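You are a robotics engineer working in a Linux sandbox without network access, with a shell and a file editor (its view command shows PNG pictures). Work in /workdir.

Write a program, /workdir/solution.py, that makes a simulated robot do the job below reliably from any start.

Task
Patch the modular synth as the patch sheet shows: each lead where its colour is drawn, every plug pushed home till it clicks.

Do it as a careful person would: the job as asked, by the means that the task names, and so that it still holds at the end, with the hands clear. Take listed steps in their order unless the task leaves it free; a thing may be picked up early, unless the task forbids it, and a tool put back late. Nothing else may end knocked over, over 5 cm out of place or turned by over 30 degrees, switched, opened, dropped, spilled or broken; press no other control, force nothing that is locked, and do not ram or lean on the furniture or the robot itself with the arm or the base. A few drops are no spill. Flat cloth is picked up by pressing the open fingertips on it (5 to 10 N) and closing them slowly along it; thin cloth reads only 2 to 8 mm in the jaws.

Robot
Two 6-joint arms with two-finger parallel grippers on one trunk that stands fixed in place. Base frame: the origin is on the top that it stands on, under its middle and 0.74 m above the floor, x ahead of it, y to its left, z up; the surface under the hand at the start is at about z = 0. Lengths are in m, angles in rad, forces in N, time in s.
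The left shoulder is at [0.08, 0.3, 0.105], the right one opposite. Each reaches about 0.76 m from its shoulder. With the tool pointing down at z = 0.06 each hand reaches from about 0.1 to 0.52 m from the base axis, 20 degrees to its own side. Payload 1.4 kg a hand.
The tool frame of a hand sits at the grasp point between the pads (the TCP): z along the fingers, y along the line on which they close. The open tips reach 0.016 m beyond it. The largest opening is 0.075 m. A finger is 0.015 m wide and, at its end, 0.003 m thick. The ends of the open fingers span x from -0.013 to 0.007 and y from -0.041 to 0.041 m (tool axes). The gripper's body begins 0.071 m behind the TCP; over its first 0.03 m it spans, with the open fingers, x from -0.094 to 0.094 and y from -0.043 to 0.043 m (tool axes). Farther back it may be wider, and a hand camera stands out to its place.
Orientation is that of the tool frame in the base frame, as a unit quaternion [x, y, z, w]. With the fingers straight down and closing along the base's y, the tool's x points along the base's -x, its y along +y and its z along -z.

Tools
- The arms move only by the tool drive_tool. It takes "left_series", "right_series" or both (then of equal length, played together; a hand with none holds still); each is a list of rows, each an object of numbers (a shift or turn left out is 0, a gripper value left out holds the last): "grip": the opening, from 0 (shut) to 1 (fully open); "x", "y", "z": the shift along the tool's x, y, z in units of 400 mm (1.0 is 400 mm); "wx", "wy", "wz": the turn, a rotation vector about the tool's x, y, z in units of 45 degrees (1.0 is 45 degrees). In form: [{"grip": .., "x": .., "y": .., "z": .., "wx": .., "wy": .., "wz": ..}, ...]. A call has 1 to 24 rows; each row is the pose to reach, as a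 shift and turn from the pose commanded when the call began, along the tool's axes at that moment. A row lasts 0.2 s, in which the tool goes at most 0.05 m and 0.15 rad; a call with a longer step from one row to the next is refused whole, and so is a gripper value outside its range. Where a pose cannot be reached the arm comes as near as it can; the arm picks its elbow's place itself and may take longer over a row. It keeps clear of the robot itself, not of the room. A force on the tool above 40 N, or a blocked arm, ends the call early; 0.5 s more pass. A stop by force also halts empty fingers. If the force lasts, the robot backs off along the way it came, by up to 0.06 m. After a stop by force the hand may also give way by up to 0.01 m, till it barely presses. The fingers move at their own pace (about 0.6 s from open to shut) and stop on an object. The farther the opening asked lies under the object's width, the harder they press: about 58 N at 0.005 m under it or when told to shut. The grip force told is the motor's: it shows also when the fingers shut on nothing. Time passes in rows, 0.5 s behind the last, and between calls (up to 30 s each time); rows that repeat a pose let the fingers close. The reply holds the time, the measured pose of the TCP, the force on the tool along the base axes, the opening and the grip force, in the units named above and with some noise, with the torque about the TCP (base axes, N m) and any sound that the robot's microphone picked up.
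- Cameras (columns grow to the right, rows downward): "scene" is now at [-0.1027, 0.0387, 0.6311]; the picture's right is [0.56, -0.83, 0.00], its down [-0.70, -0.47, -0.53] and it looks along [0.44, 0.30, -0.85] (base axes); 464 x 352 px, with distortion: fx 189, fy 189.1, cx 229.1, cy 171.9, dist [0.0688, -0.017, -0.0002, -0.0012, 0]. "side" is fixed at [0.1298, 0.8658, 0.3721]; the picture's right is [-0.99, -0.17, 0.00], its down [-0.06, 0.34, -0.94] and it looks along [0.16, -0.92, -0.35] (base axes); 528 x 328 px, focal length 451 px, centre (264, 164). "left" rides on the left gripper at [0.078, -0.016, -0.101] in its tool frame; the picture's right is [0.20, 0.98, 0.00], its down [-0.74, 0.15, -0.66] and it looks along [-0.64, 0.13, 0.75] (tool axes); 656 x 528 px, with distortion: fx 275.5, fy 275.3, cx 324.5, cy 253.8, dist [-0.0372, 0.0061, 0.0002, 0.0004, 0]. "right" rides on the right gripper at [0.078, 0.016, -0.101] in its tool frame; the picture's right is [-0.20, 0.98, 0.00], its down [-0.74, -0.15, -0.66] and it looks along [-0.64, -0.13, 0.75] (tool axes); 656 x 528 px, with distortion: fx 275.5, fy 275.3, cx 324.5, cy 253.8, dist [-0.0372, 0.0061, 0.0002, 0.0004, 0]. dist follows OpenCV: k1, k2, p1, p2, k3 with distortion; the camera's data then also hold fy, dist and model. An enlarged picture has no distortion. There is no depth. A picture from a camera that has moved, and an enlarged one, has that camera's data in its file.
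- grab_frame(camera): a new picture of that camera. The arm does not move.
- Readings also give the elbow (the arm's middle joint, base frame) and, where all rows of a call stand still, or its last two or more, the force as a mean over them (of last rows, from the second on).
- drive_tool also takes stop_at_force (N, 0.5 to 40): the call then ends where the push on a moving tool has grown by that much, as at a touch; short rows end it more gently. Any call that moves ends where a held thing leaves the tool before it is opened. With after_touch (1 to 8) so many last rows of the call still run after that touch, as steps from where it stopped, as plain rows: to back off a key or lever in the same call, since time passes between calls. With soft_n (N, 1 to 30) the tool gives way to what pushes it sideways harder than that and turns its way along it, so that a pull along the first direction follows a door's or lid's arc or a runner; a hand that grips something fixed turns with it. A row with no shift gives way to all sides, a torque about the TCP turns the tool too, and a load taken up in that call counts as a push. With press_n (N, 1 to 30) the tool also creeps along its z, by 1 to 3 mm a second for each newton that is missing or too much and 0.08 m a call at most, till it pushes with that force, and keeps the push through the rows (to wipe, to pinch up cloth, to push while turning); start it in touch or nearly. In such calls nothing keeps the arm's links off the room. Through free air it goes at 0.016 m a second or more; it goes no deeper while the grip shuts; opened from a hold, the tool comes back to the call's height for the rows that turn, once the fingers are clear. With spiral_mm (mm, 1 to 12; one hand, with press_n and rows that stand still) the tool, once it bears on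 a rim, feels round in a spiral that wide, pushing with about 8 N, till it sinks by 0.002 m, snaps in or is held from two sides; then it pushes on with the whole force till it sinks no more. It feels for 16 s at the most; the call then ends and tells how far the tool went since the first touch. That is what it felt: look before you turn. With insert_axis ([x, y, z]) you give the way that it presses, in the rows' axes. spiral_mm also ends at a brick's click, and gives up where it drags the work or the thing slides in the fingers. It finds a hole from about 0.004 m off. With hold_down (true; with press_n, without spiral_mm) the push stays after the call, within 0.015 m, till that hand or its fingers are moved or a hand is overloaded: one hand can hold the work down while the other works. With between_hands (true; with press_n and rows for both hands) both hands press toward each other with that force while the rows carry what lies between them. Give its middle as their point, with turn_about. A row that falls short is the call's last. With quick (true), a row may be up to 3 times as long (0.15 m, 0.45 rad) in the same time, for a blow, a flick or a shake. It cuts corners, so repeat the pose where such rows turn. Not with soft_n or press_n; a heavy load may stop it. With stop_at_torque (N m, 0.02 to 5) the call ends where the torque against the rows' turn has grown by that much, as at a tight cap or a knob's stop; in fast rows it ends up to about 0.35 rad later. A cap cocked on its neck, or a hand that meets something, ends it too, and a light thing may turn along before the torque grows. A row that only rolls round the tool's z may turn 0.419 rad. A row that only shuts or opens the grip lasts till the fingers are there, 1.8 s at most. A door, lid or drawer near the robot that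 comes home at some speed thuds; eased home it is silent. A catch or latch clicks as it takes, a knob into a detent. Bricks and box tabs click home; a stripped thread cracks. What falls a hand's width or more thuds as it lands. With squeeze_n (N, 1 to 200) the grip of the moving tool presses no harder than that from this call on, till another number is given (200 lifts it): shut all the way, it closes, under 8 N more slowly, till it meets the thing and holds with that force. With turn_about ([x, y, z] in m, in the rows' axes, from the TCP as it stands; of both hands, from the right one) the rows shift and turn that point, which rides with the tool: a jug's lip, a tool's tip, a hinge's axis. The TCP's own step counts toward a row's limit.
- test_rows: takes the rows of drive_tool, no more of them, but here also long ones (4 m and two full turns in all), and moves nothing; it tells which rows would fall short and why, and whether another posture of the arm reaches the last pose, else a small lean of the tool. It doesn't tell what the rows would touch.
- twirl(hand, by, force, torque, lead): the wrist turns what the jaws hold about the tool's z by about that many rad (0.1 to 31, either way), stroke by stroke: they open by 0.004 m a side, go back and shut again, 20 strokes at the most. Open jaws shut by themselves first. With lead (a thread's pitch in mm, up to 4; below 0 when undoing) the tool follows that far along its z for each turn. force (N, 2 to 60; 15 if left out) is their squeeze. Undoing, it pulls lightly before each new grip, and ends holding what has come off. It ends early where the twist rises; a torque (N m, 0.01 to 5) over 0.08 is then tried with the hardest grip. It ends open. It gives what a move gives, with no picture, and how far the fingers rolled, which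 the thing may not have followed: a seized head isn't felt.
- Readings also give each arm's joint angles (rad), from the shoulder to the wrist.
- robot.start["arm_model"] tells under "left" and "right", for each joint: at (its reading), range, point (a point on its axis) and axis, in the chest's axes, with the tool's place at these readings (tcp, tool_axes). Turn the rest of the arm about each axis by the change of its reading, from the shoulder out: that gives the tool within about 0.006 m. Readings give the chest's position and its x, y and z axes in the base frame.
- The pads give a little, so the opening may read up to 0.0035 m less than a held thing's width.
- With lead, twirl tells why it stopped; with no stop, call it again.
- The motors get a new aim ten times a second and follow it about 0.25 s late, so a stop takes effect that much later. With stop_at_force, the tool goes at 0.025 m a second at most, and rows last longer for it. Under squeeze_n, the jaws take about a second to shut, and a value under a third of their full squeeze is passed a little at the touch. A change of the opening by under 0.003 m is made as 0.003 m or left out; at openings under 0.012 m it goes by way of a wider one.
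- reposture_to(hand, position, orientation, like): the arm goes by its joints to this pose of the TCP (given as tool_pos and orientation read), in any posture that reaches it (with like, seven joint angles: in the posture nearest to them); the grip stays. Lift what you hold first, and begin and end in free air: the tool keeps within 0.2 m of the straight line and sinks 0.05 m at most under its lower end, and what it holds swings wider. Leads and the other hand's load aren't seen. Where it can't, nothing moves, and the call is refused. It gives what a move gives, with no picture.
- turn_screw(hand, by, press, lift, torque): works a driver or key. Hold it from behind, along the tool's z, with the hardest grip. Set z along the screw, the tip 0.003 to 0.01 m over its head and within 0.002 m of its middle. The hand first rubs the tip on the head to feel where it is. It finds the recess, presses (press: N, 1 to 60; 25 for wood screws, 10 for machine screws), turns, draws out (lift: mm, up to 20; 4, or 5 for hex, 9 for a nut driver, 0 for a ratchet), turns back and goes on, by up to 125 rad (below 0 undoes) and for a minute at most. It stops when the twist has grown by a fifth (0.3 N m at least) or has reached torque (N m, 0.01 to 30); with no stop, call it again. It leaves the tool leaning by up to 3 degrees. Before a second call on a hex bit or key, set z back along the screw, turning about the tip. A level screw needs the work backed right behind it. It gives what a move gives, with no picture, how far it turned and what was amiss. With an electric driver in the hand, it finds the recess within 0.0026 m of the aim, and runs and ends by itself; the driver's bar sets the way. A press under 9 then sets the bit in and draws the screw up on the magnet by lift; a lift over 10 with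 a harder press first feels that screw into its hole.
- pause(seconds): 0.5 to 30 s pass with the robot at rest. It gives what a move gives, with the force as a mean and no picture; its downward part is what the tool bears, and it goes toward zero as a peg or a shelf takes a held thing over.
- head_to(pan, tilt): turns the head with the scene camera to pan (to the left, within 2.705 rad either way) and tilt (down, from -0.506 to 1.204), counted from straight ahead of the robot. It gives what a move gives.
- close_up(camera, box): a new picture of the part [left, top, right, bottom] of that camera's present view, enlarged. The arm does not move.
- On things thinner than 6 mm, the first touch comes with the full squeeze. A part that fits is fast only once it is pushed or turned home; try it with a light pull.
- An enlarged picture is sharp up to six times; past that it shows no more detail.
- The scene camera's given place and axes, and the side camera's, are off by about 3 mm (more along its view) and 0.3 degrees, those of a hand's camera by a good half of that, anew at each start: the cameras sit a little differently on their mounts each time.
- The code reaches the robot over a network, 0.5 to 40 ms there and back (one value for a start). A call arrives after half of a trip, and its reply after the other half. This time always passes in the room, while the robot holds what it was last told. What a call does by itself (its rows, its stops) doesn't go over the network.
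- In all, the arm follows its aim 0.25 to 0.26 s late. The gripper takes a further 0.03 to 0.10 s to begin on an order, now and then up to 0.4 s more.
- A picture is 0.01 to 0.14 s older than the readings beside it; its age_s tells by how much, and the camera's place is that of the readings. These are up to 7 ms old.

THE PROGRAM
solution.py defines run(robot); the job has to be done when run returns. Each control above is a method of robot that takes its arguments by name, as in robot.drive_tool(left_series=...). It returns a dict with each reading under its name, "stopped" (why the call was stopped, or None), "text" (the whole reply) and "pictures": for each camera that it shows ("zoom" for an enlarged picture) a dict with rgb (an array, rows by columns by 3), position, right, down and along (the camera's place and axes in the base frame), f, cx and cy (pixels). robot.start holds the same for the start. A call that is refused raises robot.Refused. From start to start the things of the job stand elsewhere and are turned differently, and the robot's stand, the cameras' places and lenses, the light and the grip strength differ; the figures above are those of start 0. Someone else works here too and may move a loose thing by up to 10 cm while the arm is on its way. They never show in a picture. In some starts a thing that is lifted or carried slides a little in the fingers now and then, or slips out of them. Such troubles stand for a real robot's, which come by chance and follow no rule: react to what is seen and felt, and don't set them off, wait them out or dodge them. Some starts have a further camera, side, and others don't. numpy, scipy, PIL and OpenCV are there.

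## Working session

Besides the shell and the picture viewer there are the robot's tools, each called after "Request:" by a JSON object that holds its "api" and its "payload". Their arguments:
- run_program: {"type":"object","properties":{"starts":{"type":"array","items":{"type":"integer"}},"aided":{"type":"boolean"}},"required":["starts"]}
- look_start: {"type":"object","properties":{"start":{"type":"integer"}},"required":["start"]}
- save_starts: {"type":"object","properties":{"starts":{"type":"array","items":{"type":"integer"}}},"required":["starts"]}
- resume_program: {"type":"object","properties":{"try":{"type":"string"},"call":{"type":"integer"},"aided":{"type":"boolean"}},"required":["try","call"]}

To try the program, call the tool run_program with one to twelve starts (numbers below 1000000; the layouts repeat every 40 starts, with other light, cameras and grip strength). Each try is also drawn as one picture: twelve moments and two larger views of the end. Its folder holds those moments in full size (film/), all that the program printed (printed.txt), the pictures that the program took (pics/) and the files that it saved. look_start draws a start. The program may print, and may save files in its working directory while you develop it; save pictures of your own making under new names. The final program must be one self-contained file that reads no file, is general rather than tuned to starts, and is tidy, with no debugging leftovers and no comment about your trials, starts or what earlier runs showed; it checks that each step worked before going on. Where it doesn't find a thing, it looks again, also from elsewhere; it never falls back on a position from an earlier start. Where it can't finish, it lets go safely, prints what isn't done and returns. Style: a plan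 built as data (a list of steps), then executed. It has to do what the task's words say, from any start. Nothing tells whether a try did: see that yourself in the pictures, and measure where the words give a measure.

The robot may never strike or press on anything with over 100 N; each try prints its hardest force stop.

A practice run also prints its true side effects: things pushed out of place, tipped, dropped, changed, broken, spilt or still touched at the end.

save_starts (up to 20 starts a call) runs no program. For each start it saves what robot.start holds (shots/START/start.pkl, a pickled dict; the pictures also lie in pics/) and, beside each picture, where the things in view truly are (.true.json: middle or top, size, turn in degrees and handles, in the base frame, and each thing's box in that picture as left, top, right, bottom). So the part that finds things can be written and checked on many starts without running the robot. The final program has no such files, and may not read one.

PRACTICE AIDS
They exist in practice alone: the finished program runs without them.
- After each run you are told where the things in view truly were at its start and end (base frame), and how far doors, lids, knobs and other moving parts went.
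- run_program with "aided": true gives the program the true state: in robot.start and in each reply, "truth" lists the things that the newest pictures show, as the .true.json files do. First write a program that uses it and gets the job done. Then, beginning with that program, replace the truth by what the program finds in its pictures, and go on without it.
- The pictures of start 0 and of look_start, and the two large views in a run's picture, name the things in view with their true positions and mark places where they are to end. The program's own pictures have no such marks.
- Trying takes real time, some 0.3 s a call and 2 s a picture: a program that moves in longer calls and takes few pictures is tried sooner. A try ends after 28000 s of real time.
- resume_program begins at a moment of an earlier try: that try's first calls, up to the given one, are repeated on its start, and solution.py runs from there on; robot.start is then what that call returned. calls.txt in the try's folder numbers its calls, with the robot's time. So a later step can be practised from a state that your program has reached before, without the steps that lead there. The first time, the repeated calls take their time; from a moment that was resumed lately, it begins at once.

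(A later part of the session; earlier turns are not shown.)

```bash
cd /workdir; cat src/f_job.py | tail -n +381
```

```text
        self.grab(step.colour, plug, way)
        if not HANDY_SKEWS[0] < self.skew < HANDY_SKEWS[1]:
            raise Setback("the plug lay awkwardly and goes to a freer place first")
        stays_handy = any(way and way.cost + sum(self.under_loop(c, other[:3, 3]) for c in step.loops) < 0.8
                          for other, way in others)
        if self.anchor(step.colour) is None and not stays_handy:
            self.draw_out(step)

    def free_spot(self, step, anchor):
        """The clearest place on the table that the left hand reaches, and this lead from the anchor."""
        cells = np.moveaxis(np.mgrid[140:220:5, 275:560:5], 0, -1).reshape(-1, 2)
        places = self.table.place(cells)
        merit = np.minimum(self.table.room(step.colour)[tuple(cells.T)], 0.05) - 0.1 * abs(places[:, 1] - anchor[1])
        merit -= 0.05 * sum(self.under_loop(colour, places) for colour in step.loops)
        merit -= np.maximum(0, norm(places - anchor, axis=1) + 0.06 - LEAD_REACH)
        merit -= np.maximum(0, norm(places - meetings(None)[1][:3, 3], axis=1) - LEAD_REACH)
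        merit -= 0.7 * np.maximum(0, places[:, 0] - (self.panel[0, 3] - 0.19))
        merit -= np.maximum(0, 0.2 - norm((places - self.left.pivots[0])[:, :2], axis=1))
        return places[merit.argmax()]

    def draw_out(self, step):
        """Lift the whole lead by the held plug, so that its other plug comes down on a free spot."""
        spot = self.free_spot(step, apply(self.seated(step.jack), PLUG_TAIL))
        plugs = [plug_at(spot + heading(turn) * 0.08 + UP * HANGING_LENGTH, heading(turn)) for turn in range(0, 360, 20)]
        now = self.left.joints()

        def merit(M):
            q, margin = self.left.reach(M)
            return 20 * min(margin, 0.2) - norm(q - now)

        self.note("draw out", spot)  #D
        self.left.travel(max((holding(plug, leaning(plug, lean), self.skew)
                              for plug in plugs for lean in (-80, -50, 50, 80)), key=merit))
        self.snap()  #D

    # ---- changing hands

    def take(self, arm, colour, plug, aim, gap, widths):
        """Steer the open hand by its camera to aim(plug), by way of aim(plug, gap), and shut it on the plug."""
        expected, opening, deeper = plug[:3, 3], arm.opening(), np.eye(4)
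        plug = self.watch(arm, colour, shifted(plug, self.misreading[arm.name]), 0.035)
        for _ in range(3):
            for away in (gap, 0, 0, 0):
                arm.move(aim(plug, away) @ deeper, step=0.01)
                plug = self.watch(arm, colour, plug, 0.008)
                if (abs((inv(arm.pose()) @ aim(plug) @ deeper)[:3, 3]) < [0.0025, 0.0035, 0.0025]).all():
                    break
            self.misreading[arm.name] = plug[:3, 3] - expected
            held = inv(arm.pose()) @ plug
            if widths[0] < arm.grip(0) < widths[1]:
                self.holder, self.held = arm, held
                return
            deeper[2, 3] += 0.002 if arm.opening() < widths[0] else -0.002
            arm.grip(opening)
        raise Setback(f"the {arm.name} hand gets no proper hold of the plug")

    def hand_over(self, step):
        left, right, anchor = self.left, self.right, self.anchor(step.colour)
        meeting = meetings(anchor)[0]
        left.travel(holding(meeting, leaning(meeting, 45), min(self.skew, 92)), anchor)
        self.holds(left, PLUG_WIDTH)
        plug = left.pose() @ plug_at(self.held[:3, 3], rot([0, np.radians(self.skew), 0]) @ UP)
        right.grip(0.018)
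        right.travel(on_pin(shifted(plug, self.misreading["right"]), 0.05), span=1)
        self.take(right, step.colour, plug, on_pin, 0.02, PIN_WIDTH)
        left.grip(0.03)
        left.shift(left.pose()[:3, 2] * -0.05 + UP * 0.015)

    def take_back(self, step):
        left, right, meeting = self.left, self.right, meetings(self.anchor(step.colour))[1]
        right.move(shifted(on_pin(meeting), self.misreading["right"]), step=0.02)
        self.holds(right, PIN_WIDTH)
        plug = shifted(right.pose() @ self.held, -self.misreading["right"])
        left.travel(from_behind(shifted(meeting, self.misreading["left"]), 0.045), span=0.1)
        self.take(left, step.colour, plug, from_behind, 0.015, PLUG_WIDTH)
        self.held = plug_at(self.held[:3, 3] * [1, 0, 1], self.held[:3, 2] * [1, 0, 1])
        self.snap()  #D
        right.grip(0.018)
        right.shift(plug[:3, 2] * 0.03)
        right.travel(resting(right), span=0.1)
        self.holds(left, PLUG_WIDTH)

    # ---- pushing a plug home

    def sight_panel(self, picture, panel, reach):
        """The panel's pose as this picture of the left camera and that arm's readings have it."""
        panel, score = search_panel(picture, panel, reach, (-6, -3, 0, 3, 6), (0.92, 1, 1.08))
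        panel, share = fit_panel(picture, panel)
        self.note("panel", round(score, 2), round(share, 2), panel[:3, 3], panel[:3, 2])  #D
        if score < 0.31 or share < 0.07:
            self.note("lost", picture=picture, panel=panel)  #D
            raise Setback("the left hand's camera doesn't make out the panel")
        return panel

    def sight_jack(self, step, panel, reach=20):
        """From the left camera: the panel's pose, and the pin's tip in its frame, counted from the jack."""
        picture, tool = self.left.view(), self.left.pose()
        panel = self.sight_panel(picture, panel, reach)
        guesses = tool @ self.held, spot_plug(picture, step.colour, tool @ self.held, 0.006)[0]
        plug, share = max((fit_plug(picture, step.colour, guess, 0.004, 0.0002, 0.005) for guess in guesses),
                          key=lambda fit: fit[1])
        if share > 0.72 and abs((inv(tool) @ plug)[1, 3]) < 0.003:
            self.held = inv(tool) @ plug
        tip = apply(inv(panel) @ tool @ self.held, PLUG_TIP) - on_panel(JACKS[step.jack])
        self.note("in hand", round(share, 2), self.held[:3, 3] * 1000, self.held[:3, 2], "tip", tip * 1000, picture=picture, plug=tool @ self.held, panel=panel)  #D
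        return panel, tip

    def facing_jack(self, jack, panel, roll, tip):
        """The left tool's pose that has the held plug square to the panel, its tip at `tip` from the jack."""
        square = axes(-panel[:3, 2], -panel[:3, 1]) @ rot(UP * np.radians(roll))
        return pose(square @ axes(self.held[:3, 2], heading(0)).T, apply(panel, on_panel(JACKS[jack]) + tip),
                    apply(self.held, PLUG_TIP))

    def best_roll(self, jack):
        """The camera as far out to the right as the wrist and the plugs next to this jack allow."""
        def merit(roll):
            far, home = [self.facing_jack(jack, self.panel, roll, UP * height) for height in (0.055, -0.014)]
            return (-roll / 45 + 300 * min(self.clearance(self.left, home, 0.012), 0.003)
                    + 10 * min(self.left.reach(far)[1], self.left.reach(home)[1], 0.2))
        return max((-50, -40, -30, -20), key=merit)

    def probe(self, step, panel, target):
        """Touch the jack with the pin and feel on by steps. Tells where the tip is, and whether it has entered."""
        left = self.left
        left.touch(target, 0.004)
        panel, tip = self.sight_jack(step, panel)
        enough = np.clip(tip[2] - 0.0015, -0.0055, -0.003)
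        for depth in (0.009, 0.016):
            if norm(tip[:2]) > 0.0025 or (tip[2] > -0.002 and left.load() > 11):
                break
            left.touch(shifted(left.pose(), panel[:3, 2] * -depth), 0.004)
            panel, tip = self.sight_jack(step, panel)
            if norm(tip[:2]) < 0.0027 and tip[2] < enough:
                return tip, True
        return tip, False

    def regrip(self):
        """Let go of a plug that sticks in its jack, so that it settles straight, and take it anew."""
        self.left.grip(0.016)
        self.left.grip(0)
        self.holds(self.left, PLUG_WIDTH)

    def press(self, step, panel):
        """Push the entered plug harder and harder till it clicks. Tells where its tip is then."""
        left = self.left
        for force in (22, 26, 32, 38):
            left.push(self.held[:3, 2] * 0.144, force)
            self.note("push", force, self.reply["stopped"] and self.reply["stopped"][:17], self.reply["left_ft_force"], self.heard)  #D
            panel, tip = self.sight_jack(step, panel, 30)
            if "snap" in self.heard or norm(tip[:2]) > 0.004 or not -0.02 < tip[2] < -0.003:
                break
            if tip[2] < -0.008:
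                self.regrip()
        return tip

    def back_off(self, step, panel, tip):
        """Take the pin off the panel or, with a pull too light to drag the synth, out of the jack."""
        left = self.left
        for _ in range(5):
            if tip[2] > -0.006 or not left.push(self.held[:3, 2] * -0.024, 8):
                left.touch(shifted(left.pose(), panel[:3, 2] * (0.012 - 3 * np.clip(tip[2], -0.003, 0))), 0.01)
                return
            tip = self.sight_jack(step, panel, 30)[1]
            if tip[2] < -0.008:
                self.regrip()
        raise Setback("the plug sticks in the jack without having clicked")

    def push_home(self, step):
        left, roll, drift = self.left, self.best_roll(step.jack), np.zeros(3)
        self.note("roll", roll)  #D
        left.travel(self.facing_jack(step.jack, self.panel, roll, UP * 0.055), self.anchor(step.colour))
        self.holds(left, PLUG_WIDTH)
        panel, tip = self.sight_jack(step, self.panel, 44)
        for _ in range(12):
            for _ in range(4):
                left.move(self.facing_jack(step.jack, panel, roll, UP * (0.022 if tip[2] > 0.035 else 0.008)), 0.01)
                panel, tip = self.sight_jack(step, panel)
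                if 0.004 < tip[2] < 0.012 and norm(tip[:2]) < 0.003:
                    break
            self.holds(left, PLUG_WIDTH)
            self.heard = ""
            tip, entered = self.probe(step, panel, self.facing_jack(step.jack, panel, roll, UP * -0.007 - drift))
            if entered and "snap" not in self.heard:
                tip = self.press(step, panel)
            if "snap" in self.heard and tip[2] < -0.006:
                self.plugged[step.jack], self.holder = step.colour, None
                left.grip(0.017)
                left.shift(panel[:3, 2] * 0.05 + UP * 0.01)
                left.shift(UP * 0.04)
                return
            self.back_off(step, panel, tip)
            if abs(tip[2]) < 0.003:
                # The tip stood on the panel, which tells how far from the camera it really is.
                ray = unit(apply(self.held, PLUG_TIP) - left.mount)
                self.held = shifted(self.held, ray * 0.7 * tip[2] / ray[2])
                drift = np.clip(drift + 0.45 * tip * [1, 1, 0], -0.005, 0.005)
            if tip[2] < -0.018:
                raise Setback("the plug has slid in the fingers")
            tip = UP * 0.012
        raise Setback("the plug didn't click")

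    # ---- when a step doesn't work

    def lay_down(self, arm, step):
        """Set the held plug down on a free spot, level, side-on to the robot and with its tail toward its lead."""
        anchor = self.anchor(step.colour)
        origin = self.table.middle(step.colour) if anchor is None else anchor
        spot = self.free_spot(step, origin)

        def merit(M):
            ahead = M[:3, :3] @ self.held[:3, 2]
            margin = min(arm.reach(shifted(M, UP * z))[1] for z in (0, 0.06))
            return (5 * min(margin, 0.2) + 40 * min(self.clearance(arm, M, 0.03, False), 0.025)
                    - abs(ahead[2]) - 0.4 * ahead[0] ** 2 + 0.3 * ahead @ unit(spot - origin))

        M = max((pose(axes(heading(turn) * slant - UP, -heading(turn)), spot + UP * 0.008, apply(self.held, PLUG_MIDDLE))
                 for turn in range(0, 360, 20) for slant in (-0.6, 0, 0.7)), key=merit)
        lowest = apply(M @ self.held, [PLUG_TIP, PLUG_TAIL])[:, 2].min()
        M = shifted(M, UP * max(0, 0.008 - lowest))
        self.note("lay down", spot, M[:3, 2], M[:3, :3] @ self.held[:3, 2])  #D
        arm.come_down(shifted(M, UP * 0.06), anchor)
        arm.land(M, 0.015)

    def hooked(self, colour):
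        """The end of the synth (-1 left, 1 right, 0 neither) round whose front foot this lead seems to be looped."""
        if self.tugs < 2 or self.anchor(colour) is not None:
            return 0
        lead = self.table.place(np.argwhere(self.table.layers[colour] > 0.5))
        for end in (-1, 1):
            corner = apply(self.panel, on_panel((138 * end, -65)))
            self.note("corner", end, norm((lead - corner)[:, :2], axis=1).min(initial=1))  #D
            if (norm((lead - corner)[:, :2], axis=1) < 0.018).any():
                return end
        return 0

    def unhook(self, end):
        """Lift this end of the synth by its cheek and set it down a little farther back, outside the loop."""
        left, panel, cheek = self.left, self.panel, on_panel((146 * end, -27))
        backward = np.cross(UP, panel[:3, 0])
        room = 0.035 - (apply(panel, cheek) - apply(self.stood, cheek)) @ backward
        far_foot = apply(panel, on_panel((-128 * end, 0))) * [1, 1, 0]
        lift, swing = [pose(rot(axis * end / 0.274), far_foot, far_foot) for axis in (backward * -0.02, UP * min(room, 0.05))]

        def on_cheek(height):
            R = rot(UP * -0.08 * end) @ axes(-panel[:3, 2], -panel[:3, 1]) @ rot([0, np.radians(33), 0])
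            return pose(R, apply(panel, cheek + UP * height), UP * FINGERTIP)

        self.note("UNHOOK", room, self.clearance(left, on_cheek(0.012), 0.022))  #D
        self.tugs = 0
        if self.clearance(left, on_cheek(0.012), 0.02) < 0:
            return
        left.grip(0.02)
        left.come_down(on_cheek(0.06))
        for height in (0.03, 0.012):
            panel = self.sight_panel(left.view(), panel, 44)
            left.move(on_cheek(height), 0.01)
        panel = self.sight_panel(left.view(), panel, 20)
        left.land(on_cheek(-0.008))
        left.grip(0)
        self.note("on cheek", picture=left.view(), panel=panel)  #D
        self.holds(left, CHEEK_WIDTH)
        left.heave(*[M @ left.pose() for M in (lift, swing @ lift, swing)])
        left.grip(0.02)
        left.shift(panel[:3, 2] * 0.05)
        left.go_up()
        self.survey()

    def let_go(self, step):
        """Take the free hand away, then lay down what the other one holds."""
        holder, self.holder = self.holder, None
        for arm in sorted((self.right, self.left), key=lambda arm: arm is holder):
            if apart(arm.pose(), resting(arm))[0] < 0.04:
                continue
            with suppress(Setback):
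                if arm is holder and arm.opening() > PIN_WIDTH[0]:
                    arm.shift(arm.pose()[:3, 2] * -0.03)
                    self.lay_down(arm, step)
            with suppress(Setback):
                arm.grip(0.026)
                arm.shift(arm.pose()[:3, 2] * -0.045 + UP * 0.02)
                arm.go_up()
            with suppress(Setback):
                self.withdraw(arm)

    def plug_in(self, step):
        self.note("STEP", step)  #D
        try:
            self.survey()
            if end := self.hooked(step.colour):
                self.unhook(end)
            self.pick_up(step)
            self.hand_over(step)
            self.take_back(step)
            self.push_home(step)
            self.setbacks, self.tugs, self.tried = 0, 0, []
        except Setback as setback:
            print(f"{step.colour} into {step.jack}: {setback}")
            self.note("SETBACK", step.colour, step.jack, setback)  #D
            self.snap()  #D
            self.let_go(step)
            self.setbacks += 1
        if self.setbacks >= PATIENCE:
            raise Setback(f"{PATIENCE} attempts in a row brought no plug home")


def make_plan(job):
    """The steps, lead by lead and the left jack first, in the order that buries the fewest plugs under loops.

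    A jack right below another one is served before that one, whose cable would hang in its way.
    """
    colours = list(job.patch)
    places = {c: np.array([apply(M, PLUG_MIDDLE) for M in job.table.plugs(c)[:2]] or [job.table.middle(c)])
              for c in colours}
    covers = {(a, b): a != b and job.table.covers(a, b) for a in colours for b in colours}

    def steps(order):
        ends = [(colour, jack) for colour in order for jack in sorted(job.patch[colour], key=JACKS.get)]
        ranked = []
        for _, jack in ends:
            column = [end for end in ends if abs(JACKS[end[1]][0] - JACKS[jack][0]) < 20]
            ranked += [end for end in sorted(column, key=lambda end: JACKS[end[1]][1])
                       if JACKS[end[1]][1] <= JACKS[jack][1] and end not in ranked]
        return [Step(colour, jack, order[:order.index(colour)]) for colour, jack in ranked]

    def cost(order):
        sequence = [step.colour for step in steps(order)]
        total = 0.4 * sum(i - sequence.index(colour) for i, colour in enumerate(sequence))
        for a, b in permutations(colours, 2):
            begun = sequence[:sequence.index(b)].count(a)
            total += (begun == 2) * 2 * job.under_loop(a, places[b]).mean()
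            total += (begun > 0) * (0.5 * covers[b, a] + 3 * places[b][:, 0].mean())
        return total

    return steps(min(permutations(colours), key=cost))


def run(robot):
    job, plan = Job(robot), []
    try:
        job.begin()
        plan = make_plan(job)
        job.note("plan", [step.jack for step in plan])  #D
        for attempts in ROUNDS:
            for step in plan:
                for _ in range(attempts):
                    if step.jack not in job.plugged:
                        job.plug_in(step)
            job.survey()
    except Setback as setback:
        print(f"Stopped: {setback}")
    missing = [f"{step.colour} into {step.jack}" for step in plan if step.jack not in job.plugged]
    print("All leads are patched." if plan and not missing else f"Not done: {', '.join(missing) or 'all leads'}")
```

```bash
cd /workdir; ls runs | grep start28; cat dev/ed.py; cat dev/build.py; for r in runs/*start28; do echo == $r; ls $r | tr '\n' ' '; echo; tail -n 4 $r/printed.txt | cut -c1-220; done 2>/dev/null | tail -n 90
```

```text
037_start28
038_start28
039_start28
041_start28
043_start28
044_start28
045_start28
048_start28
049_start28
050_start28
def sub(f,a,b):
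    f='/workdir/src/'+f; s=open(f).read(); assert s.count(a)==1,(f,s.count(a),a); open(f,'w').write(s.replace(a,b))
def cut(f,a,b,new):
    f='/workdir/src/'+f; s=open(f).read(); i=s.index(a); j=s.index(b,i); open(f,'w').write(s[:i]+new+s[j:])
import glob,sys,re
src=''.join(open(f).read() for f in sorted(glob.glob('/workdir/src/[a-y]_*.py')))
open('/workdir/dev/main.py','w').write(src)
if len(sys.argv)>1:
    if sys.argv[1]=='final': src=''.join(l for l in src.splitlines(True) if not l.rstrip().endswith('#D'))
    else: src+=open('/workdir/src/z_debug.py').read()
    open('/workdir/solution.py','w').write(src.rstrip('\n')+'\n')
== runs/037_start28
calls.txt dbg film film.png pics printed.txt solution.py trace.txt 
green into filter out: something holds the left hand back
green into output in: something holds the left hand back
green into output in: something holds the left hand back
Not done: green into filter out, green into output in
== runs/038_start28
calls.txt dbg film film.png pics printed.txt solution.py trace.txt 
== runs/039_start28
calls.txt dbg film film.png pics printed.txt solution.py trace.txt 
== runs/041_start28
calls.txt dbg film film.png pics printed.txt solution.py trace.txt 
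== runs/043_start28
calls.txt dbg film film.png pics printed.txt solution.py trace.txt 
green into output in: something holds the left hand back
green into output in: the left hand's opening reads 16.4 mm: it has no proper hold
green into output in: the left hand's opening reads 15.2 mm: it has no proper hold
green into output in: the left hand's opening reads 21.7 mm: it has no proper hold
== runs/044_start28
calls.txt dbg film film.png pics printed.txt solution.py trace.txt 
green into filter out: something holds the left hand back
green into filter out: the left arm was stopped: stopped in row 6 (left hand): the held thing left the tool; the commanded pose is now the measured one
green into filter out: something holds the left hand back
green into filter out: the left arm was stopped: stopped in row 3 (left hand): the held thing left the tool; the commanded pose is now the measured one
== runs/045_start28
calls.txt dbg film film.png pics printed.txt solution.py trace.txt 
green into filter out: something holds the left hand back
green into filter out: the left arm was stopped: stopped in row 7 (left hand): the held thing left the tool; the commanded pose is now the measured one
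green into filter out: something holds the left hand back
green into filter out: the left arm was stopped: stopped in row 7 (left hand): the held thing left the tool; the commanded pose is now the measured one
== runs/048_start28
calls.txt dbg film film.png pics printed.txt solution.py trace.txt 
green into filter out: something holds the left hand back
green into filter out: the left arm was stopped: stopped in row 7 (left hand): the held thing left the tool; the commanded pose is now the measured one
== runs/049_start28
calls.txt dbg film film.png pics printed.txt solution.py trace.txt 
green into filter out: something holds the left hand back
green into filter out: the left arm was stopped: stopped in row 8 (left hand): the held thing left the tool; the commanded pose is now the measured one
green into filter out: something holds the left hand back
green into filter out: the left arm was stopped: stopped in row 6 (left hand): the held thing left the tool; the commanded pose is now the measured one
== runs/050_start28
calls.txt dbg film film.png pics printed.txt solution.py trace.txt 
green into filter out: something holds the left hand back
green into filter out: the left arm was stopped: stopped in row 6 (left hand): the held thing left the tool; the commanded pose is now the measured one
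green into filter out: something holds the left hand back
green into filter out: the left arm was stopped: stopped in row 6 (left hand): the held thing left the tool; the commanded pose is now the measured one
```

```bash
cd /workdir; cat src/a_base.py src/b_panel.py
```

```text
"""Patch the modular synth as its patch sheet shows.

A plug lies flat on the table but has to be pushed in along the fingers, so each one changes hands twice:
the left hand picks it up, the right hand holds it by its pin, and the left hand takes it again from behind
and pushes it home. Every approach is steered by the camera of the hand that makes it.
"""
from collections import namedtuple
from contextlib import suppress
from itertools import permutations, product

import cv2
import numpy as np
from scipy import ndimage as ndi
from scipy.optimize import least_squares
from scipy.spatial.transform import Rotation

# ---------------------------------------------------------------- geometry

MM = 1e-3
UP = np.array([0.0, 0.0, 1.0])
inv = np.linalg.inv
norm = np.linalg.norm


def unit(v):
    return np.asarray(v, float) / norm(v)


def rot(vector):
    return cv2.Rodrigues(np.asarray(vector, float))[0]


def rotvec(R):
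    return Rotation.from_matrix(R).as_rotvec()


def heading(degrees):
    return np.array([np.cos(np.radians(degrees)), np.sin(np.radians(degrees)), 0.0])


def axes(z, x):
    """The rotation with this z axis whose x axis is nearest to x."""
    z = unit(z)
    x = unit(x - z * np.dot(x, z))
    return np.c_[x, np.cross(z, x), z]


def pose(R, place=(0, 0, 0), point=(0, 0, 0)):
    """The pose with rotation R that has its own `point` at `place`."""
    M = np.eye(4)
    M[:3, :3], M[:3, 3] = R, place - R @ point
    return M


def shifted(M, by):
    return pose(M[:3, :3], M[:3, 3] + by)


def apply(M, points):
    return np.asarray(points, float) @ M[:3, :3].T + M[:3, 3]


def nudged(M, x):
    return M @ pose(rot(x[3:]), x[:3])


def between(A, B, t):
    return pose(A[:3, :3] @ rot(rotvec(A[:3, :3].T @ B[:3, :3]) * t), A[:3, 3] * (1 - t) + B[:3, 3] * t)


def apart(A, B):
    return norm(A[:3, 3] - B[:3, 3]), norm(rotvec(A[:3, :3].T @ B[:3, :3]))


def solve_pose(M, residuals, weights, damping):
    """A few reweighted Gauss-Newton steps on the first len(damping) freedoms of the pose M."""
    n = len(damping)
    for _ in range(5):
        e = residuals(M)
        J = np.stack([(residuals(nudged(M, d)) - e) / 1e-5 for d in np.eye(6)[:n] * 1e-5], 1)
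        w = weights(e)
        x = np.linalg.solve(J.T @ (J * w[:, None]) + np.diag(damping), -J.T @ (w * e))
        M = nudged(M, np.r_[x, np.zeros(6 - n)])
    return M


# ---------------------------------------------------------------- pictures

COLOURS = ("red", "green", "blue", "yellow")


def sample(image, uv, outside=0.0):
    uv = np.asarray(uv, np.float32)
    return cv2.remap(image, uv[..., 0], uv[..., 1], cv2.INTER_LINEAR, borderValue=outside)


def filled(shape, *outlines):
    """A mask of the convex hulls of these sets of pixel positions."""
    mask = np.zeros(shape, np.uint8)
    for uv in outlines:
        cv2.fillConvexPoly(mask, cv2.convexHull((uv * 16).astype(np.int32)), 1, 8, 4)
    return mask.astype(np.float32)


class Picture:
    def __init__(self, data, cast=1.0, error=0.0):
        self.rgb = data["rgb"].astype(np.float32)
        self.cast = cast
        self.position = np.array(data["position"], float) - error
        self.R = Rotation.from_matrix(np.c_[data["right"], data["down"], data["along"]]).as_matrix()
        self.f = np.array([data["f"], data.get("fy", data["f"])], float)
        self.centre = np.array([data["cx"], data["cy"]], float)
        self.dist = np.array(data.get("dist", np.zeros(5)), float)
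        self.size = np.array(self.rgb.shape[1::-1])
        self.grey = self.rgb.mean(2)
        self.tints = {}

    def leave_out(self, points):
        """Mark the part of the picture that the thing with these corners hides."""
        self.grey[filled(self.grey.shape, self.project(points)) > 0] = np.nan

    def depth(self, points):
        return (points - self.position) @ self.R[:, 2]

    def scale(self, point):
        """Pixels per millimetre at this point."""
        return self.f[0] * MM / max(self.depth(point), 0.02)

    def project(self, points):
        d = (np.asarray(points, float) - self.position) @ self.R
        x = np.clip(d[..., :2] / np.maximum(d[..., 2:], 1e-3), -2, 2)
        k1, k2, p1, p2 = self.dist[:4]
        a, b = x[..., :1], x[..., 1:]
        r2 = a * a + b * b
        x = x * (1 + k1 * r2 + k2 * r2 ** 2) + np.concatenate(
            [2 * p1 * a * b + p2 * (r2 + 2 * a * a), p1 * (r2 + 2 * b * b) + 2 * p2 * a * b], -1)
        return x * self.f + self.centre

    def point_at(self, uv, depth):
        x = cv2.undistortPoints(((uv - self.centre) / self.f).reshape(1, 1, 2), np.eye(3), self.dist)
        return self.position + self.R @ np.r_[x.ravel(), 1] * depth

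    def table_colour(self):
        """The commonest colour of the table top, which serves as this camera's neutral."""
        table = np.dstack(np.meshgrid(np.linspace(0.15, 0.37, 60), np.linspace(-0.42, 0.42, 200), 0))
        pixels = sample(self.rgb, self.project(table)).reshape(-1, 3) + 4
        ratio = np.log(pixels / pixels[:, 1:2])[(pixels[:, 1] > 50) & (pixels.max(1) < 250)]
        cast = np.array([0.03, 0.0, -0.35])
        for radius in (0.3, 0.15, 0.1):
            near = norm(ratio - cast, axis=1) < radius
            if near.sum() > 30:
                cast = np.median(ratio[near], 0)
        return np.exp(cast).astype(np.float32)

    def tint(self, colour):
        """How much each pixel has this colour: about 1 on a lead, 0 on anything neutral."""
        if colour not in self.tints:
            r, g, b = cv2.split(cv2.GaussianBlur((self.rgb + 4) / self.cast, (0, 0), 0.7))
            if colour == "red":
                excess = (r - np.maximum(g, b)) / 0.68
            elif colour == "green":
                excess = (g - np.maximum(r, b)) / 0.52
            elif colour == "blue":
                excess = (b - np.maximum(r, 0.9 * g)) / 0.6
            else:
                excess = (g - b - 2 * np.maximum(0, 0.7 * r - g) - 2 * np.maximum(0, g - r)) / 0.5
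            self.tints[colour] = np.clip(excess / (np.maximum(np.maximum(r, g), b) + 12), 0, 1)
        return self.tints[colour]


# ---------------------------------------------------------------- the panel and its drawing on the sheet
# Panel frame: origin in the middle of the face, x to the right, y up the slope, z out of it. Layout in mm.

JACKS = {
    "sequencer pitch": (-123, -6), "oscillator pitch": (-67, -6), "filter cutoff": (11, -6),
    "wobbler sine": (67, -6), "sequencer gate": (-101, -42), "oscillator sub": (-69.5, -42),
    "oscillator pulse": (-42.5, -42), "filter in": (-13.5, -42), "filter out": (13.5, -42),
    "wobbler ramp": (56, -42), "output in": (112, -42),
}
MODULES = range(-112, 113, 56)
KNOBS = [(u, 32) for u in MODULES]
SCREWS = [(u + du, v) for u in MODULES for du in (-21, 21) for v in (-61, 61)]
PANEL_SLOPE, PANEL_HEIGHT = 45, 0.0754
JACK_RADIUS = 5.7


def on_panel(uv, height=0.0):
    uv = np.asarray(uv, float) * MM
    return np.concatenate([uv, np.full(uv.shape[:-1] + (1,), height)], -1)


def is_dark(u):
    return (abs(u) > 28) & (abs(u) < 84)


def facing_robot(place, slope):
    """A panel frame at this place that leans back from the robot."""
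    up = rot([0, -np.radians(slope), 0])[:, 0]
    return pose(np.c_[[0, -1, 0], up, np.cross([0, -1, 0], up)], place)


def panel_edges():
    """Rows of (u, v, direction toward the light side, weight) along the edges on the panel."""
    edges = []
    for u in (-84, -28, 28, 84):
        side = 1 if is_dark(u - 1) else -1
        edges += [(u + 0.4 * side, v, side, 0, 1.0) for v in range(-60, 61, 3)]
    for u in range(-136, 137, 3):
        if not is_dark(u - 2) and not is_dark(u + 2):
            edges += [(u, -64, 0, 1, 0.5), (u, 64, 0, -1, 0.5)]
    for (u, v), radius, n in [(c, JACK_RADIUS, 16) for c in JACKS.values()] + [(c, 2.3, 8) for c in SCREWS]:
        side = -1 if is_dark(u) else 1
        for a in np.arange(n) * 2 * np.pi / n:
            edges.append((u + radius * np.cos(a), v + radius * np.sin(a), side * np.cos(a), side * np.sin(a), 1.0))
    return np.array(edges)


def panel_grid(cell, margin=0):
    half_u, half_v = 146 + margin, 70 + margin
    return np.dstack(np.meshgrid(np.arange(-half_u, half_u, cell) + cell / 2,
                                 np.arange(half_v, -half_v, -cell) - cell / 2))


def panel_image(cell, on_paper):
    grid = panel_grid(cell)
    u, v = grid[..., 0], grid[..., 1]
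    image = np.where(is_dark(u), 0.15, 1.0)
    image[(abs(u) > 140) | (abs(v) > 64)] = 1.25 if on_paper else 0.15
    for centre in JACKS.values():
        image[norm(grid - centre, axis=2) < JACK_RADIUS] = 0.7
    for centre in KNOBS:
        image[norm(grid - centre, axis=2) < 9] = 0.35 if on_paper else 0.1
    return image.astype(np.float32)


def search_panel(picture, guess, reach, turns, scales, on_paper=False, cell=2.0):
    """The best match of the panel's pattern within `reach` mm of the guess, and its score."""
    def slopes(image):
        image = cv2.GaussianBlur(image, (0, 0), 1.0)
        return cv2.Sobel(image, -1, 1, 0) / 8, cv2.Sobel(image, -1, 0, 1) / 8

    grey = cv2.GaussianBlur(np.log(picture.grey + 12), (0, 0), 0.8)
    pattern = slopes(panel_image(cell, on_paper))
    weight, n = np.hypot(*pattern), int(reach / cell)
    grid = panel_grid(cell, n * cell)
    best, best_score = guess, -1
    for turn in turns:
        M = guess @ pose(rot(UP * np.radians(turn)))
        for scale in scales:
            seen = slopes(sample(grey, picture.project(apply(M, on_panel(grid * scale))), np.nan))
            strength = np.hypot(*seen) + 0.06
            match = sum(cv2.matchTemplate(np.nan_to_num(s / strength), p, cv2.TM_CCORR) for s, p in zip(seen, pattern))
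            match /= cv2.matchTemplate(np.where(np.isnan(strength), 0.15, 1).astype(np.float32), weight, cv2.TM_CCORR)
            _, score, _, (i, j) = cv2.minMaxLoc(match)
            if score > best_score:
                middle = apply(M, on_panel(np.array([i - n, n - j]) * cell * scale))
                best = pose(M[:3, :3], picture.position + (middle - picture.position) / scale)
                best_score = score
    return best, best_score


def fit_panel(picture, M):
    """The panel's pose refined on its edges, and the share of the edges in view that agree with it."""
    grey = cv2.GaussianBlur(picture.grey, (0, 0), 0.6)
    edges = panel_edges()
    points, normals = on_panel(edges[:, :2]), on_panel(edges[:, 2:4])
    rows = np.arange(len(edges))
    for span in (7, 5, 3, 2, 1.2, 1.0):
        t, dt = np.linspace(-span, span, 41, retstep=True)
        profile = sample(grey, picture.project(apply(M, points[:, None] + normals[:, None] * t[:, None])), np.nan)
        in_view = ~np.isnan(profile).any(1)
        profile = np.nan_to_num(profile)
        rise = np.gradient(ndi.gaussian_filter1d(profile, 0.3 / dt, axis=1, mode="nearest"), axis=1) / dt
        i = np.clip((rise * np.exp(-0.5 * (t / span) ** 2)).argmax(1), 1, 39)
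        before, peak, after = rise[rows, i - 1], rise[rows, i], rise[rows, i + 1]
        contrast = peak / (profile.mean(1) + 20)
        seen = in_view & (peak >= before) & (peak >= after) & (contrast > 0.04)
        offset = t[i] + dt * np.clip(0.5 * (before - after) / np.minimum(before - 2 * peak + after, -1e-6), -1, 1)
        found = points + normals * offset[:, None]
        hit = picture.project(apply(M, found))
        along = picture.project(apply(M, found + 0.3 * np.cross(normals, UP))) - hit
        across = along[:, ::-1] * [1, -1] / (norm(along, axis=1, keepdims=True) + 1e-9) / picture.scale(M[:3, 3])
        trust = seen * edges[:, 4] * np.clip(contrast / 0.15, 0, 1)

        def residuals(M):
            return ((picture.project(apply(M, points)) - hit) * across).sum(1)

        M = solve_pose(M, residuals, lambda e: trust / (1 + (4 * e / span) ** 2) ** 2, [1e3] * 3 + [10] * 3)
    return M, np.sum(seen & (abs(residuals(M)) < 0.4)) / (in_view.sum() + 30)


def read_sheet(picture, panel):
    """{colour: its two jacks} as the sheet behind the synth shows it, or None if it can't be read for sure."""
    above = apply(panel, on_panel((0, 190), -0.02))
    matches = [search_panel(picture, facing_robot(above, slope), 170, (-8, -4, 0, 4, 8),
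                            np.arange(0.96, 1.35, 0.05), on_paper=True) for slope in (60, 75)]
    drawing = max(matches, key=lambda match: match[1])[0]
    grid = panel_grid(0.5, 8)
    uv = picture.project(apply(drawing, on_panel(grid)))
    names, places = list(JACKS), np.array(list(JACKS.values()), float)
    patch, discs, jacks = {}, [], []
    for colour in COLOURS:
        thickness = ndi.distance_transform_edt(sample(picture.tint(colour), uv) > 0.4)
        thickness[(abs(grid[..., 1] + 24) > 32)] = 0
        labels, count = ndi.label(thickness > max(7, 0.75 * thickness.max()))
        found = [grid[labels == k + 1].mean(0) for k in range(count)]
        nearest = [norm(places - disc, axis=1).argmin() for disc in found]
        if count == 2:
            patch[colour] = [names[k] for k in nearest]
            discs += found
            jacks += nearest
        elif count:
            return None
    if len(set(jacks)) < max(len(jacks), 6):
        return None
    H = cv2.findHomography(np.array(discs), places[jacks])[0]
    if H is None or norm(cv2.perspectiveTransform(np.array([discs]), H)[0] - places[jacks], axis=1).max() > 3:
        return None
    return patch
```

```bash
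cd /workdir; cat src/c_plug.py src/d_table.py
```

```text
# ---------------------------------------------------------------- plugs
# Plug frame: origin at the shoulder, where the pin leaves the body; z toward the pin's tip.

def rings(*sections):
    """Points on circles about the z axis, each given as (z, radius) in mm."""
    a = np.arange(48) * np.pi / 24
    return np.vstack([np.c_[r * np.cos(a), r * np.sin(a), np.full(48, z)] for z, r in sections]) * MM


BODY = rings((0, 5.1), (-0.8, 5.8), (-25.2, 5.8), (-26, 5.1))
TAPER = rings((-26, 4.1), (-36, 2.6))
ENDS = np.array([rings((-30, 1.5), (-37, 1)), rings((7, 1), (12, 1))])
PLUG_RADIUS = 5.9 * MM
PLUG_TIP, PLUG_MIDDLE, PLUG_TAIL = UP * 14 * MM, UP * -13 * MM, UP * -36 * MM


def plug_at(shoulder, direction):
    return pose(axes(direction, np.eye(3)[np.argmin(np.abs(direction))]), shoulder)


def outline(picture, M):
    """Points of the plug that lie on its outline in the picture, with the outline's outward normals."""
    hulls = []
    for part in (BODY, TAPER):
        uv = picture.project(apply(M, part)).astype(np.float32)
        corners = cv2.convexHull(uv, returnPoints=False)[:, 0]
        hulls.append((part[corners], uv[corners]))
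    spacing = max(cv2.arcLength(hulls[0][1], True) / 140, 0.1)
    points, normals = [], []
    for (part, uv), (_, other) in zip(hulls, hulls[::-1]):
        sides = np.roll(uv, -1, 0) - uv
        lengths = norm(sides, axis=1) + 1e-9
        starts = np.r_[0, np.cumsum(lengths)]
        s = np.arange(0, starts[-1] - 1e-3, spacing)
        j = np.searchsorted(starts, s, side="right") - 1
        x = part[j] + (np.roll(part, -1, 0) - part)[j] * ((s - starts[j]) / lengths[j])[:, None]
        free = [cv2.pointPolygonTest(other, (u, v), True) < -spacing for u, v in picture.project(apply(M, x))]
        keep = np.array(free, bool) & (x[:, 2] > PLUG_TAIL[2] + MM)
        points.append(x[keep])
        normals.append((sides[j, ::-1] * [1, -1] / lengths[j, None])[keep])
    return np.vstack(points), np.vstack(normals)


def fit_plug(picture, colour, M, turn, depth, length=0.04):
    """The plug's pose refined on the outline of its front `length`, and the share of it that agrees.

    `turn` (rad) and `depth` (m) tell how far the pose may be off in direction and in distance from the camera.
    """
    tint, rgb = picture.tint(colour), cv2.GaussianBlur(picture.rgb, (0, 0), 0.7)
    first, ray = M, unit(M[:3, 3] - picture.position)
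    for span in (4, 3, 2, 1.2, 0.8, 0.6):
        points, normals = outline(picture, M)
        front = points[:, 2] > -length
        points, normals = points[front], normals[front]
        if len(points) < 10:
            return first, 0.0
        scale = picture.scale(M[:3, 3])
        half = max(span * scale, 2.5)
        t, dt = np.linspace(-half, half, 41, retstep=True)
        uv = picture.project(apply(M, points))
        lines = uv[:, None] + normals[:, None] * t[:, None]
        profile = sample(tint, lines, np.nan)
        k = max(1, round(max(1.5, 0.3 * scale) / dt))
        padded = np.pad(np.nan_to_num(profile), ((0, 0), (k, k)), mode="edge")
        drop = padded[:, :-2 * k] - padded[:, 2 * k:]
        i = (ndi.gaussian_filter1d(drop, k / 2, axis=1) * np.exp(-0.5 * (t / half) ** 2)).argmax(1)
        seen = ~np.isnan(profile).any(1) & (drop[np.arange(len(i)), i] > 0.22) & (i > 0) & (i < 40)
        edge = (np.gradient(sample(rgb, lines), axis=1) ** 2).sum(2) ** 2
        edge *= abs(t - t[i][:, None]) <= max(2, 0.25 * scale)
        hit = uv + normals * (edge @ t / (edge.sum(1) + 1e-9))[:, None]

        def residuals(M):
            return np.r_[((picture.project(apply(M, points)) - hit) * normals).sum(1) / scale,
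                         0.5 * np.cross(M[:3, 2], first[:3, 2]) / turn, 0.5 * (M[:3, 3] - first[:3, 3]) @ ray / depth]

        def weights(e):
            return np.r_[seen / (1 + (e[:-4] / (0.3 * span)) ** 2) ** 2, np.ones(4)]

        M = solve_pose(M, residuals, weights, [3e3] * 3 + [3] * 2)
    return M, np.mean(seen & (abs(residuals(M)[:-4]) < 0.35))


def spot_plug(picture, colour, guess, reach, length=0.04):
    """The guess, shifted across the view onto the most plug-like patch of colour within about `reach`."""
    front = np.maximum(BODY, [-1, -1, -length])
    middle, n = apply(guess, front.mean(0)), 45
    scale = picture.scale(middle)
    k = min(1.0, 1.5 / scale)
    tint = cv2.resize(np.clip(picture.tint(colour) / 0.6, 0, 1), None, fx=k, fy=k, interpolation=cv2.INTER_AREA)
    centre = picture.project(middle) * k
    body = filled((2 * n + 1, 2 * n + 1), picture.project(apply(guess, front)) * k - centre + n)
    rim = cv2.dilate(body, np.ones((7, 7))) - body
    match = cv2.matchTemplate(np.pad(tint, n), body / (body.sum() + 1) - 0.6 * rim / (rim.sum() + 1), cv2.TM_CCORR)
    v, u = np.indices(match.shape)
    match -= 0.15 * ((u - centre[0]) ** 2 + (v - centre[1]) ** 2) / (reach / MM * scale * k) ** 2
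    best = np.unravel_index(match.argmax(), match.shape)[::-1]
    return shifted(guess, picture.point_at(np.array(best) / k, picture.depth(middle)) - middle), match.max()


def fit_lying(picture, colour, guess, reach, depth):
    """Like fit_plug, for a plug on the table, which may lie the other way round or stand tilted on its pin."""
    middle, ahead = apply(guess, PLUG_MIDDLE), guess[:3, 2]
    guesses = [(guess, 0.0)]
    for sense, tilt in product((1, -1), np.radians([0, 25, 45, 65])):
        direction = sense * unit(ahead * [1, 1, 0]) * np.cos(tilt) - UP * np.sin(tilt)
        place = middle + UP * 0.02 * (ahead[2] - direction[2])
        guesses.append((pose(axes(direction, UP), place, PLUG_MIDDLE), 0.1 if sense > 0 else 0.2))
    fits = []
    for M, handicap in guesses:
        spotted, match = spot_plug(picture, colour, M, reach)
        plug, share = fit_plug(picture, colour, spotted, 0.12, depth)
        beyond = 1 - filled(picture.grey.shape, picture.project(apply(plug, BODY)))
        taper, pin = sample(picture.tint(colour) * beyond, picture.project(apply(plug, ENDS))).mean(1)
        fits.append((share + 0.3 * (taper - pin) - handicap, plug, match, share))
        if fits[-1][0] > 0.85:
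            break
    return max(fits, key=lambda fit: fit[0])[1:]


def fit_front(picture, colour, guess, axis, pivots, depth):
    """Like fit_plug, where only the front stands out of fingers in which it may have pivoted about this axis."""
    fits = []
    for degrees in pivots:
        turned = pose(rot(axis * np.radians(degrees)) @ guess[:3, :3], guess[:3, 3])
        plug, share = fit_plug(picture, colour, spot_plug(picture, colour, turned, 0.008, 0.007)[0], 0.01, depth, 0.012)
        fits.append((plug, share - 0.002 * abs(degrees)))
    return max(fits, key=lambda fit: fit[1])


# ---------------------------------------------------------------- what lies on the table

class TableMap:
    """The table in front of the robot seen from above, a cell to the millimetre: one layer for each colour."""
    CORNER, SHAPE = np.array([0.07, -0.22]), (490, 800)

    def __init__(self, pictures, panel, plugged):
        self.eye = pictures[0].position
        cells = self.place(np.moveaxis(np.indices(self.SHAPE), 0, -1))
        self.layers = {colour: np.zeros(self.SHAPE, np.float32) for colour in COLOURS}
        inset = np.zeros(self.SHAPE)
        for picture in pictures:
            uv = picture.project(cells)
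            margin = np.minimum(uv, picture.size - 1 - uv).min(2)
            better, inset = margin > inset, np.maximum(inset, margin)
            for colour, layer in self.layers.items():
                layer[better] = sample(picture.tint(colour), uv)[better]
        face, *cheeks = [apply(panel, on_panel([(u, v) for u in ends for v in (-66, 70)], 0.004))
                         for ends in ((-154, 154), (-154, -138), (138, 154))]
        hidden = [face] + [np.vstack([cheek, cheek * [1, 1, 0]]) for cheek in cheeks]
        hidden += [apply(M, np.vstack([BODY, TAPER]) * 1.2) for M in plugged]
        self.open = 1 - filled(self.SHAPE, *[self.shadow(points) for points in hidden])
        for layer in self.layers.values():
            layer *= self.open
            full = np.clip(cv2.blur(layer, (7, 7)).max(), 0.6, 1)
            layer[:] = np.clip((layer / full - 0.45) / 0.3, 0, 1)

    def place(self, cells):
        xy = self.CORNER + np.asarray(cells) * MM
        return np.concatenate([xy, np.full(xy.shape[:-1] + (1,), PLUG_RADIUS)], -1)

    def shadow(self, points):
        """The map's (column, row) that these points cover for the camera."""
        rays = points - self.eye
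        xy = self.eye[:2] + rays[..., :2] * (PLUG_RADIUS - self.eye[2]) / rays[..., 2:]
        return ((xy - self.CORNER) / MM)[..., ::-1]

    def plugs(self, colour):
        """Poses of the plugs of this colour, the clearest first."""
        layer, found = self.layers[colour], []
        thick = cv2.blur(layer, (9, 9))
        while thick.max() > 0.55 and len(found) < 12:
            cell = np.array(np.unravel_index(thick.argmax(), self.SHAPE))
            score, M = self.match_plug(layer, cell)
            found.append((score, M))
            cv2.circle(thick, cell[::-1].tolist(), 6, 0, -1)
            if score > 0.5:
                thick *= 1 - filled(self.SHAPE, self.shadow(apply(M, np.vstack([BODY, TAPER]))))
        plugs = []
        for score, M in sorted(found, key=lambda item: -item[0]):
            middle = apply(M, PLUG_MIDDLE)
            offsets = [apply(inv(other), middle) - PLUG_MIDDLE for _, other in plugs]
            if score > 0.5 and all(norm(d[:2]) > 0.009 or abs(d[2]) > 0.028 for d in offsets):
                plugs.append((score, M))
        self.scores = [round(s, 2) for s, _ in plugs], [round(s, 2) for s, _ in found]  #D
        return [M for _, M in plugs]

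    def match_plug(self, layer, cell, n=42, reach=14):
        patch = cv2.getRectSubPix(layer, (2 * (n + reach) + 1,) * 2, cell[::-1].astype(float).tolist())
        best = (-1, None)
        for angle in range(0, 360, 6):
            M = pose(axes(heading(angle), UP), self.place(cell), PLUG_MIDDLE)
            body, tail, core, nose = [filled((2 * n + 1,) * 2, self.shadow(apply(M, part)) - cell[::-1] + n)
                                      for part in (BODY, TAPER, BODY * [0.4, 0.4, 1], rings((2, 4), (12, 4)))]
            tail, nose = tail * (1 - body), nose * (1 - body)
            rim = cv2.dilate(body, np.ones((7, 7))) * (1 - body) * (1 - tail)
            pattern = sum(weight * part / (part.sum() + 1)
                          for weight, part in ((1.2, body), (-0.4, core), (0.2, tail), (-0.5, rim), (-0.2, nose)))
            _, score, _, (column, row) = cv2.minMaxLoc(cv2.matchTemplate(patch, pattern, cv2.TM_CCORR))
            if score > best[0]:
                best = (score, shifted(M, np.array([row - reach, column - reach, 0]) * MM))
        return best

    def covers(self, upper, lower):
        """Whether one lead lies across the other: then it bridges gaps in that one."""
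        lead, top = [(self.layers[colour] > 0.5).astype(np.uint8) for colour in (lower, upper)]
        core = cv2.erode(lead, np.ones((3, 3))) > 0
        bridges = cv2.dilate(top, np.ones((21, 21))) & cv2.dilate(lead, np.ones((31, 31)))
        pieces = [(np.bincount(ndi.label(mask, np.ones((3, 3)))[0][core]) > 10).sum() for mask in (lead, lead | bridges)]
        return pieces[0] > pieces[1]

    def middle(self, colour):
        return self.place(ndi.center_of_mass(cv2.erode(self.layers[colour], np.ones((3, 3))) + 1e-9))

    def room(self, colour):
        """For each cell, how far it is from the synth and from leads of other colours."""
        taken = sum(layer for c, layer in self.layers.items() if c != colour) + (1 - self.open)
        return ndi.distance_transform_edt(taken < 0.5) * MM
```

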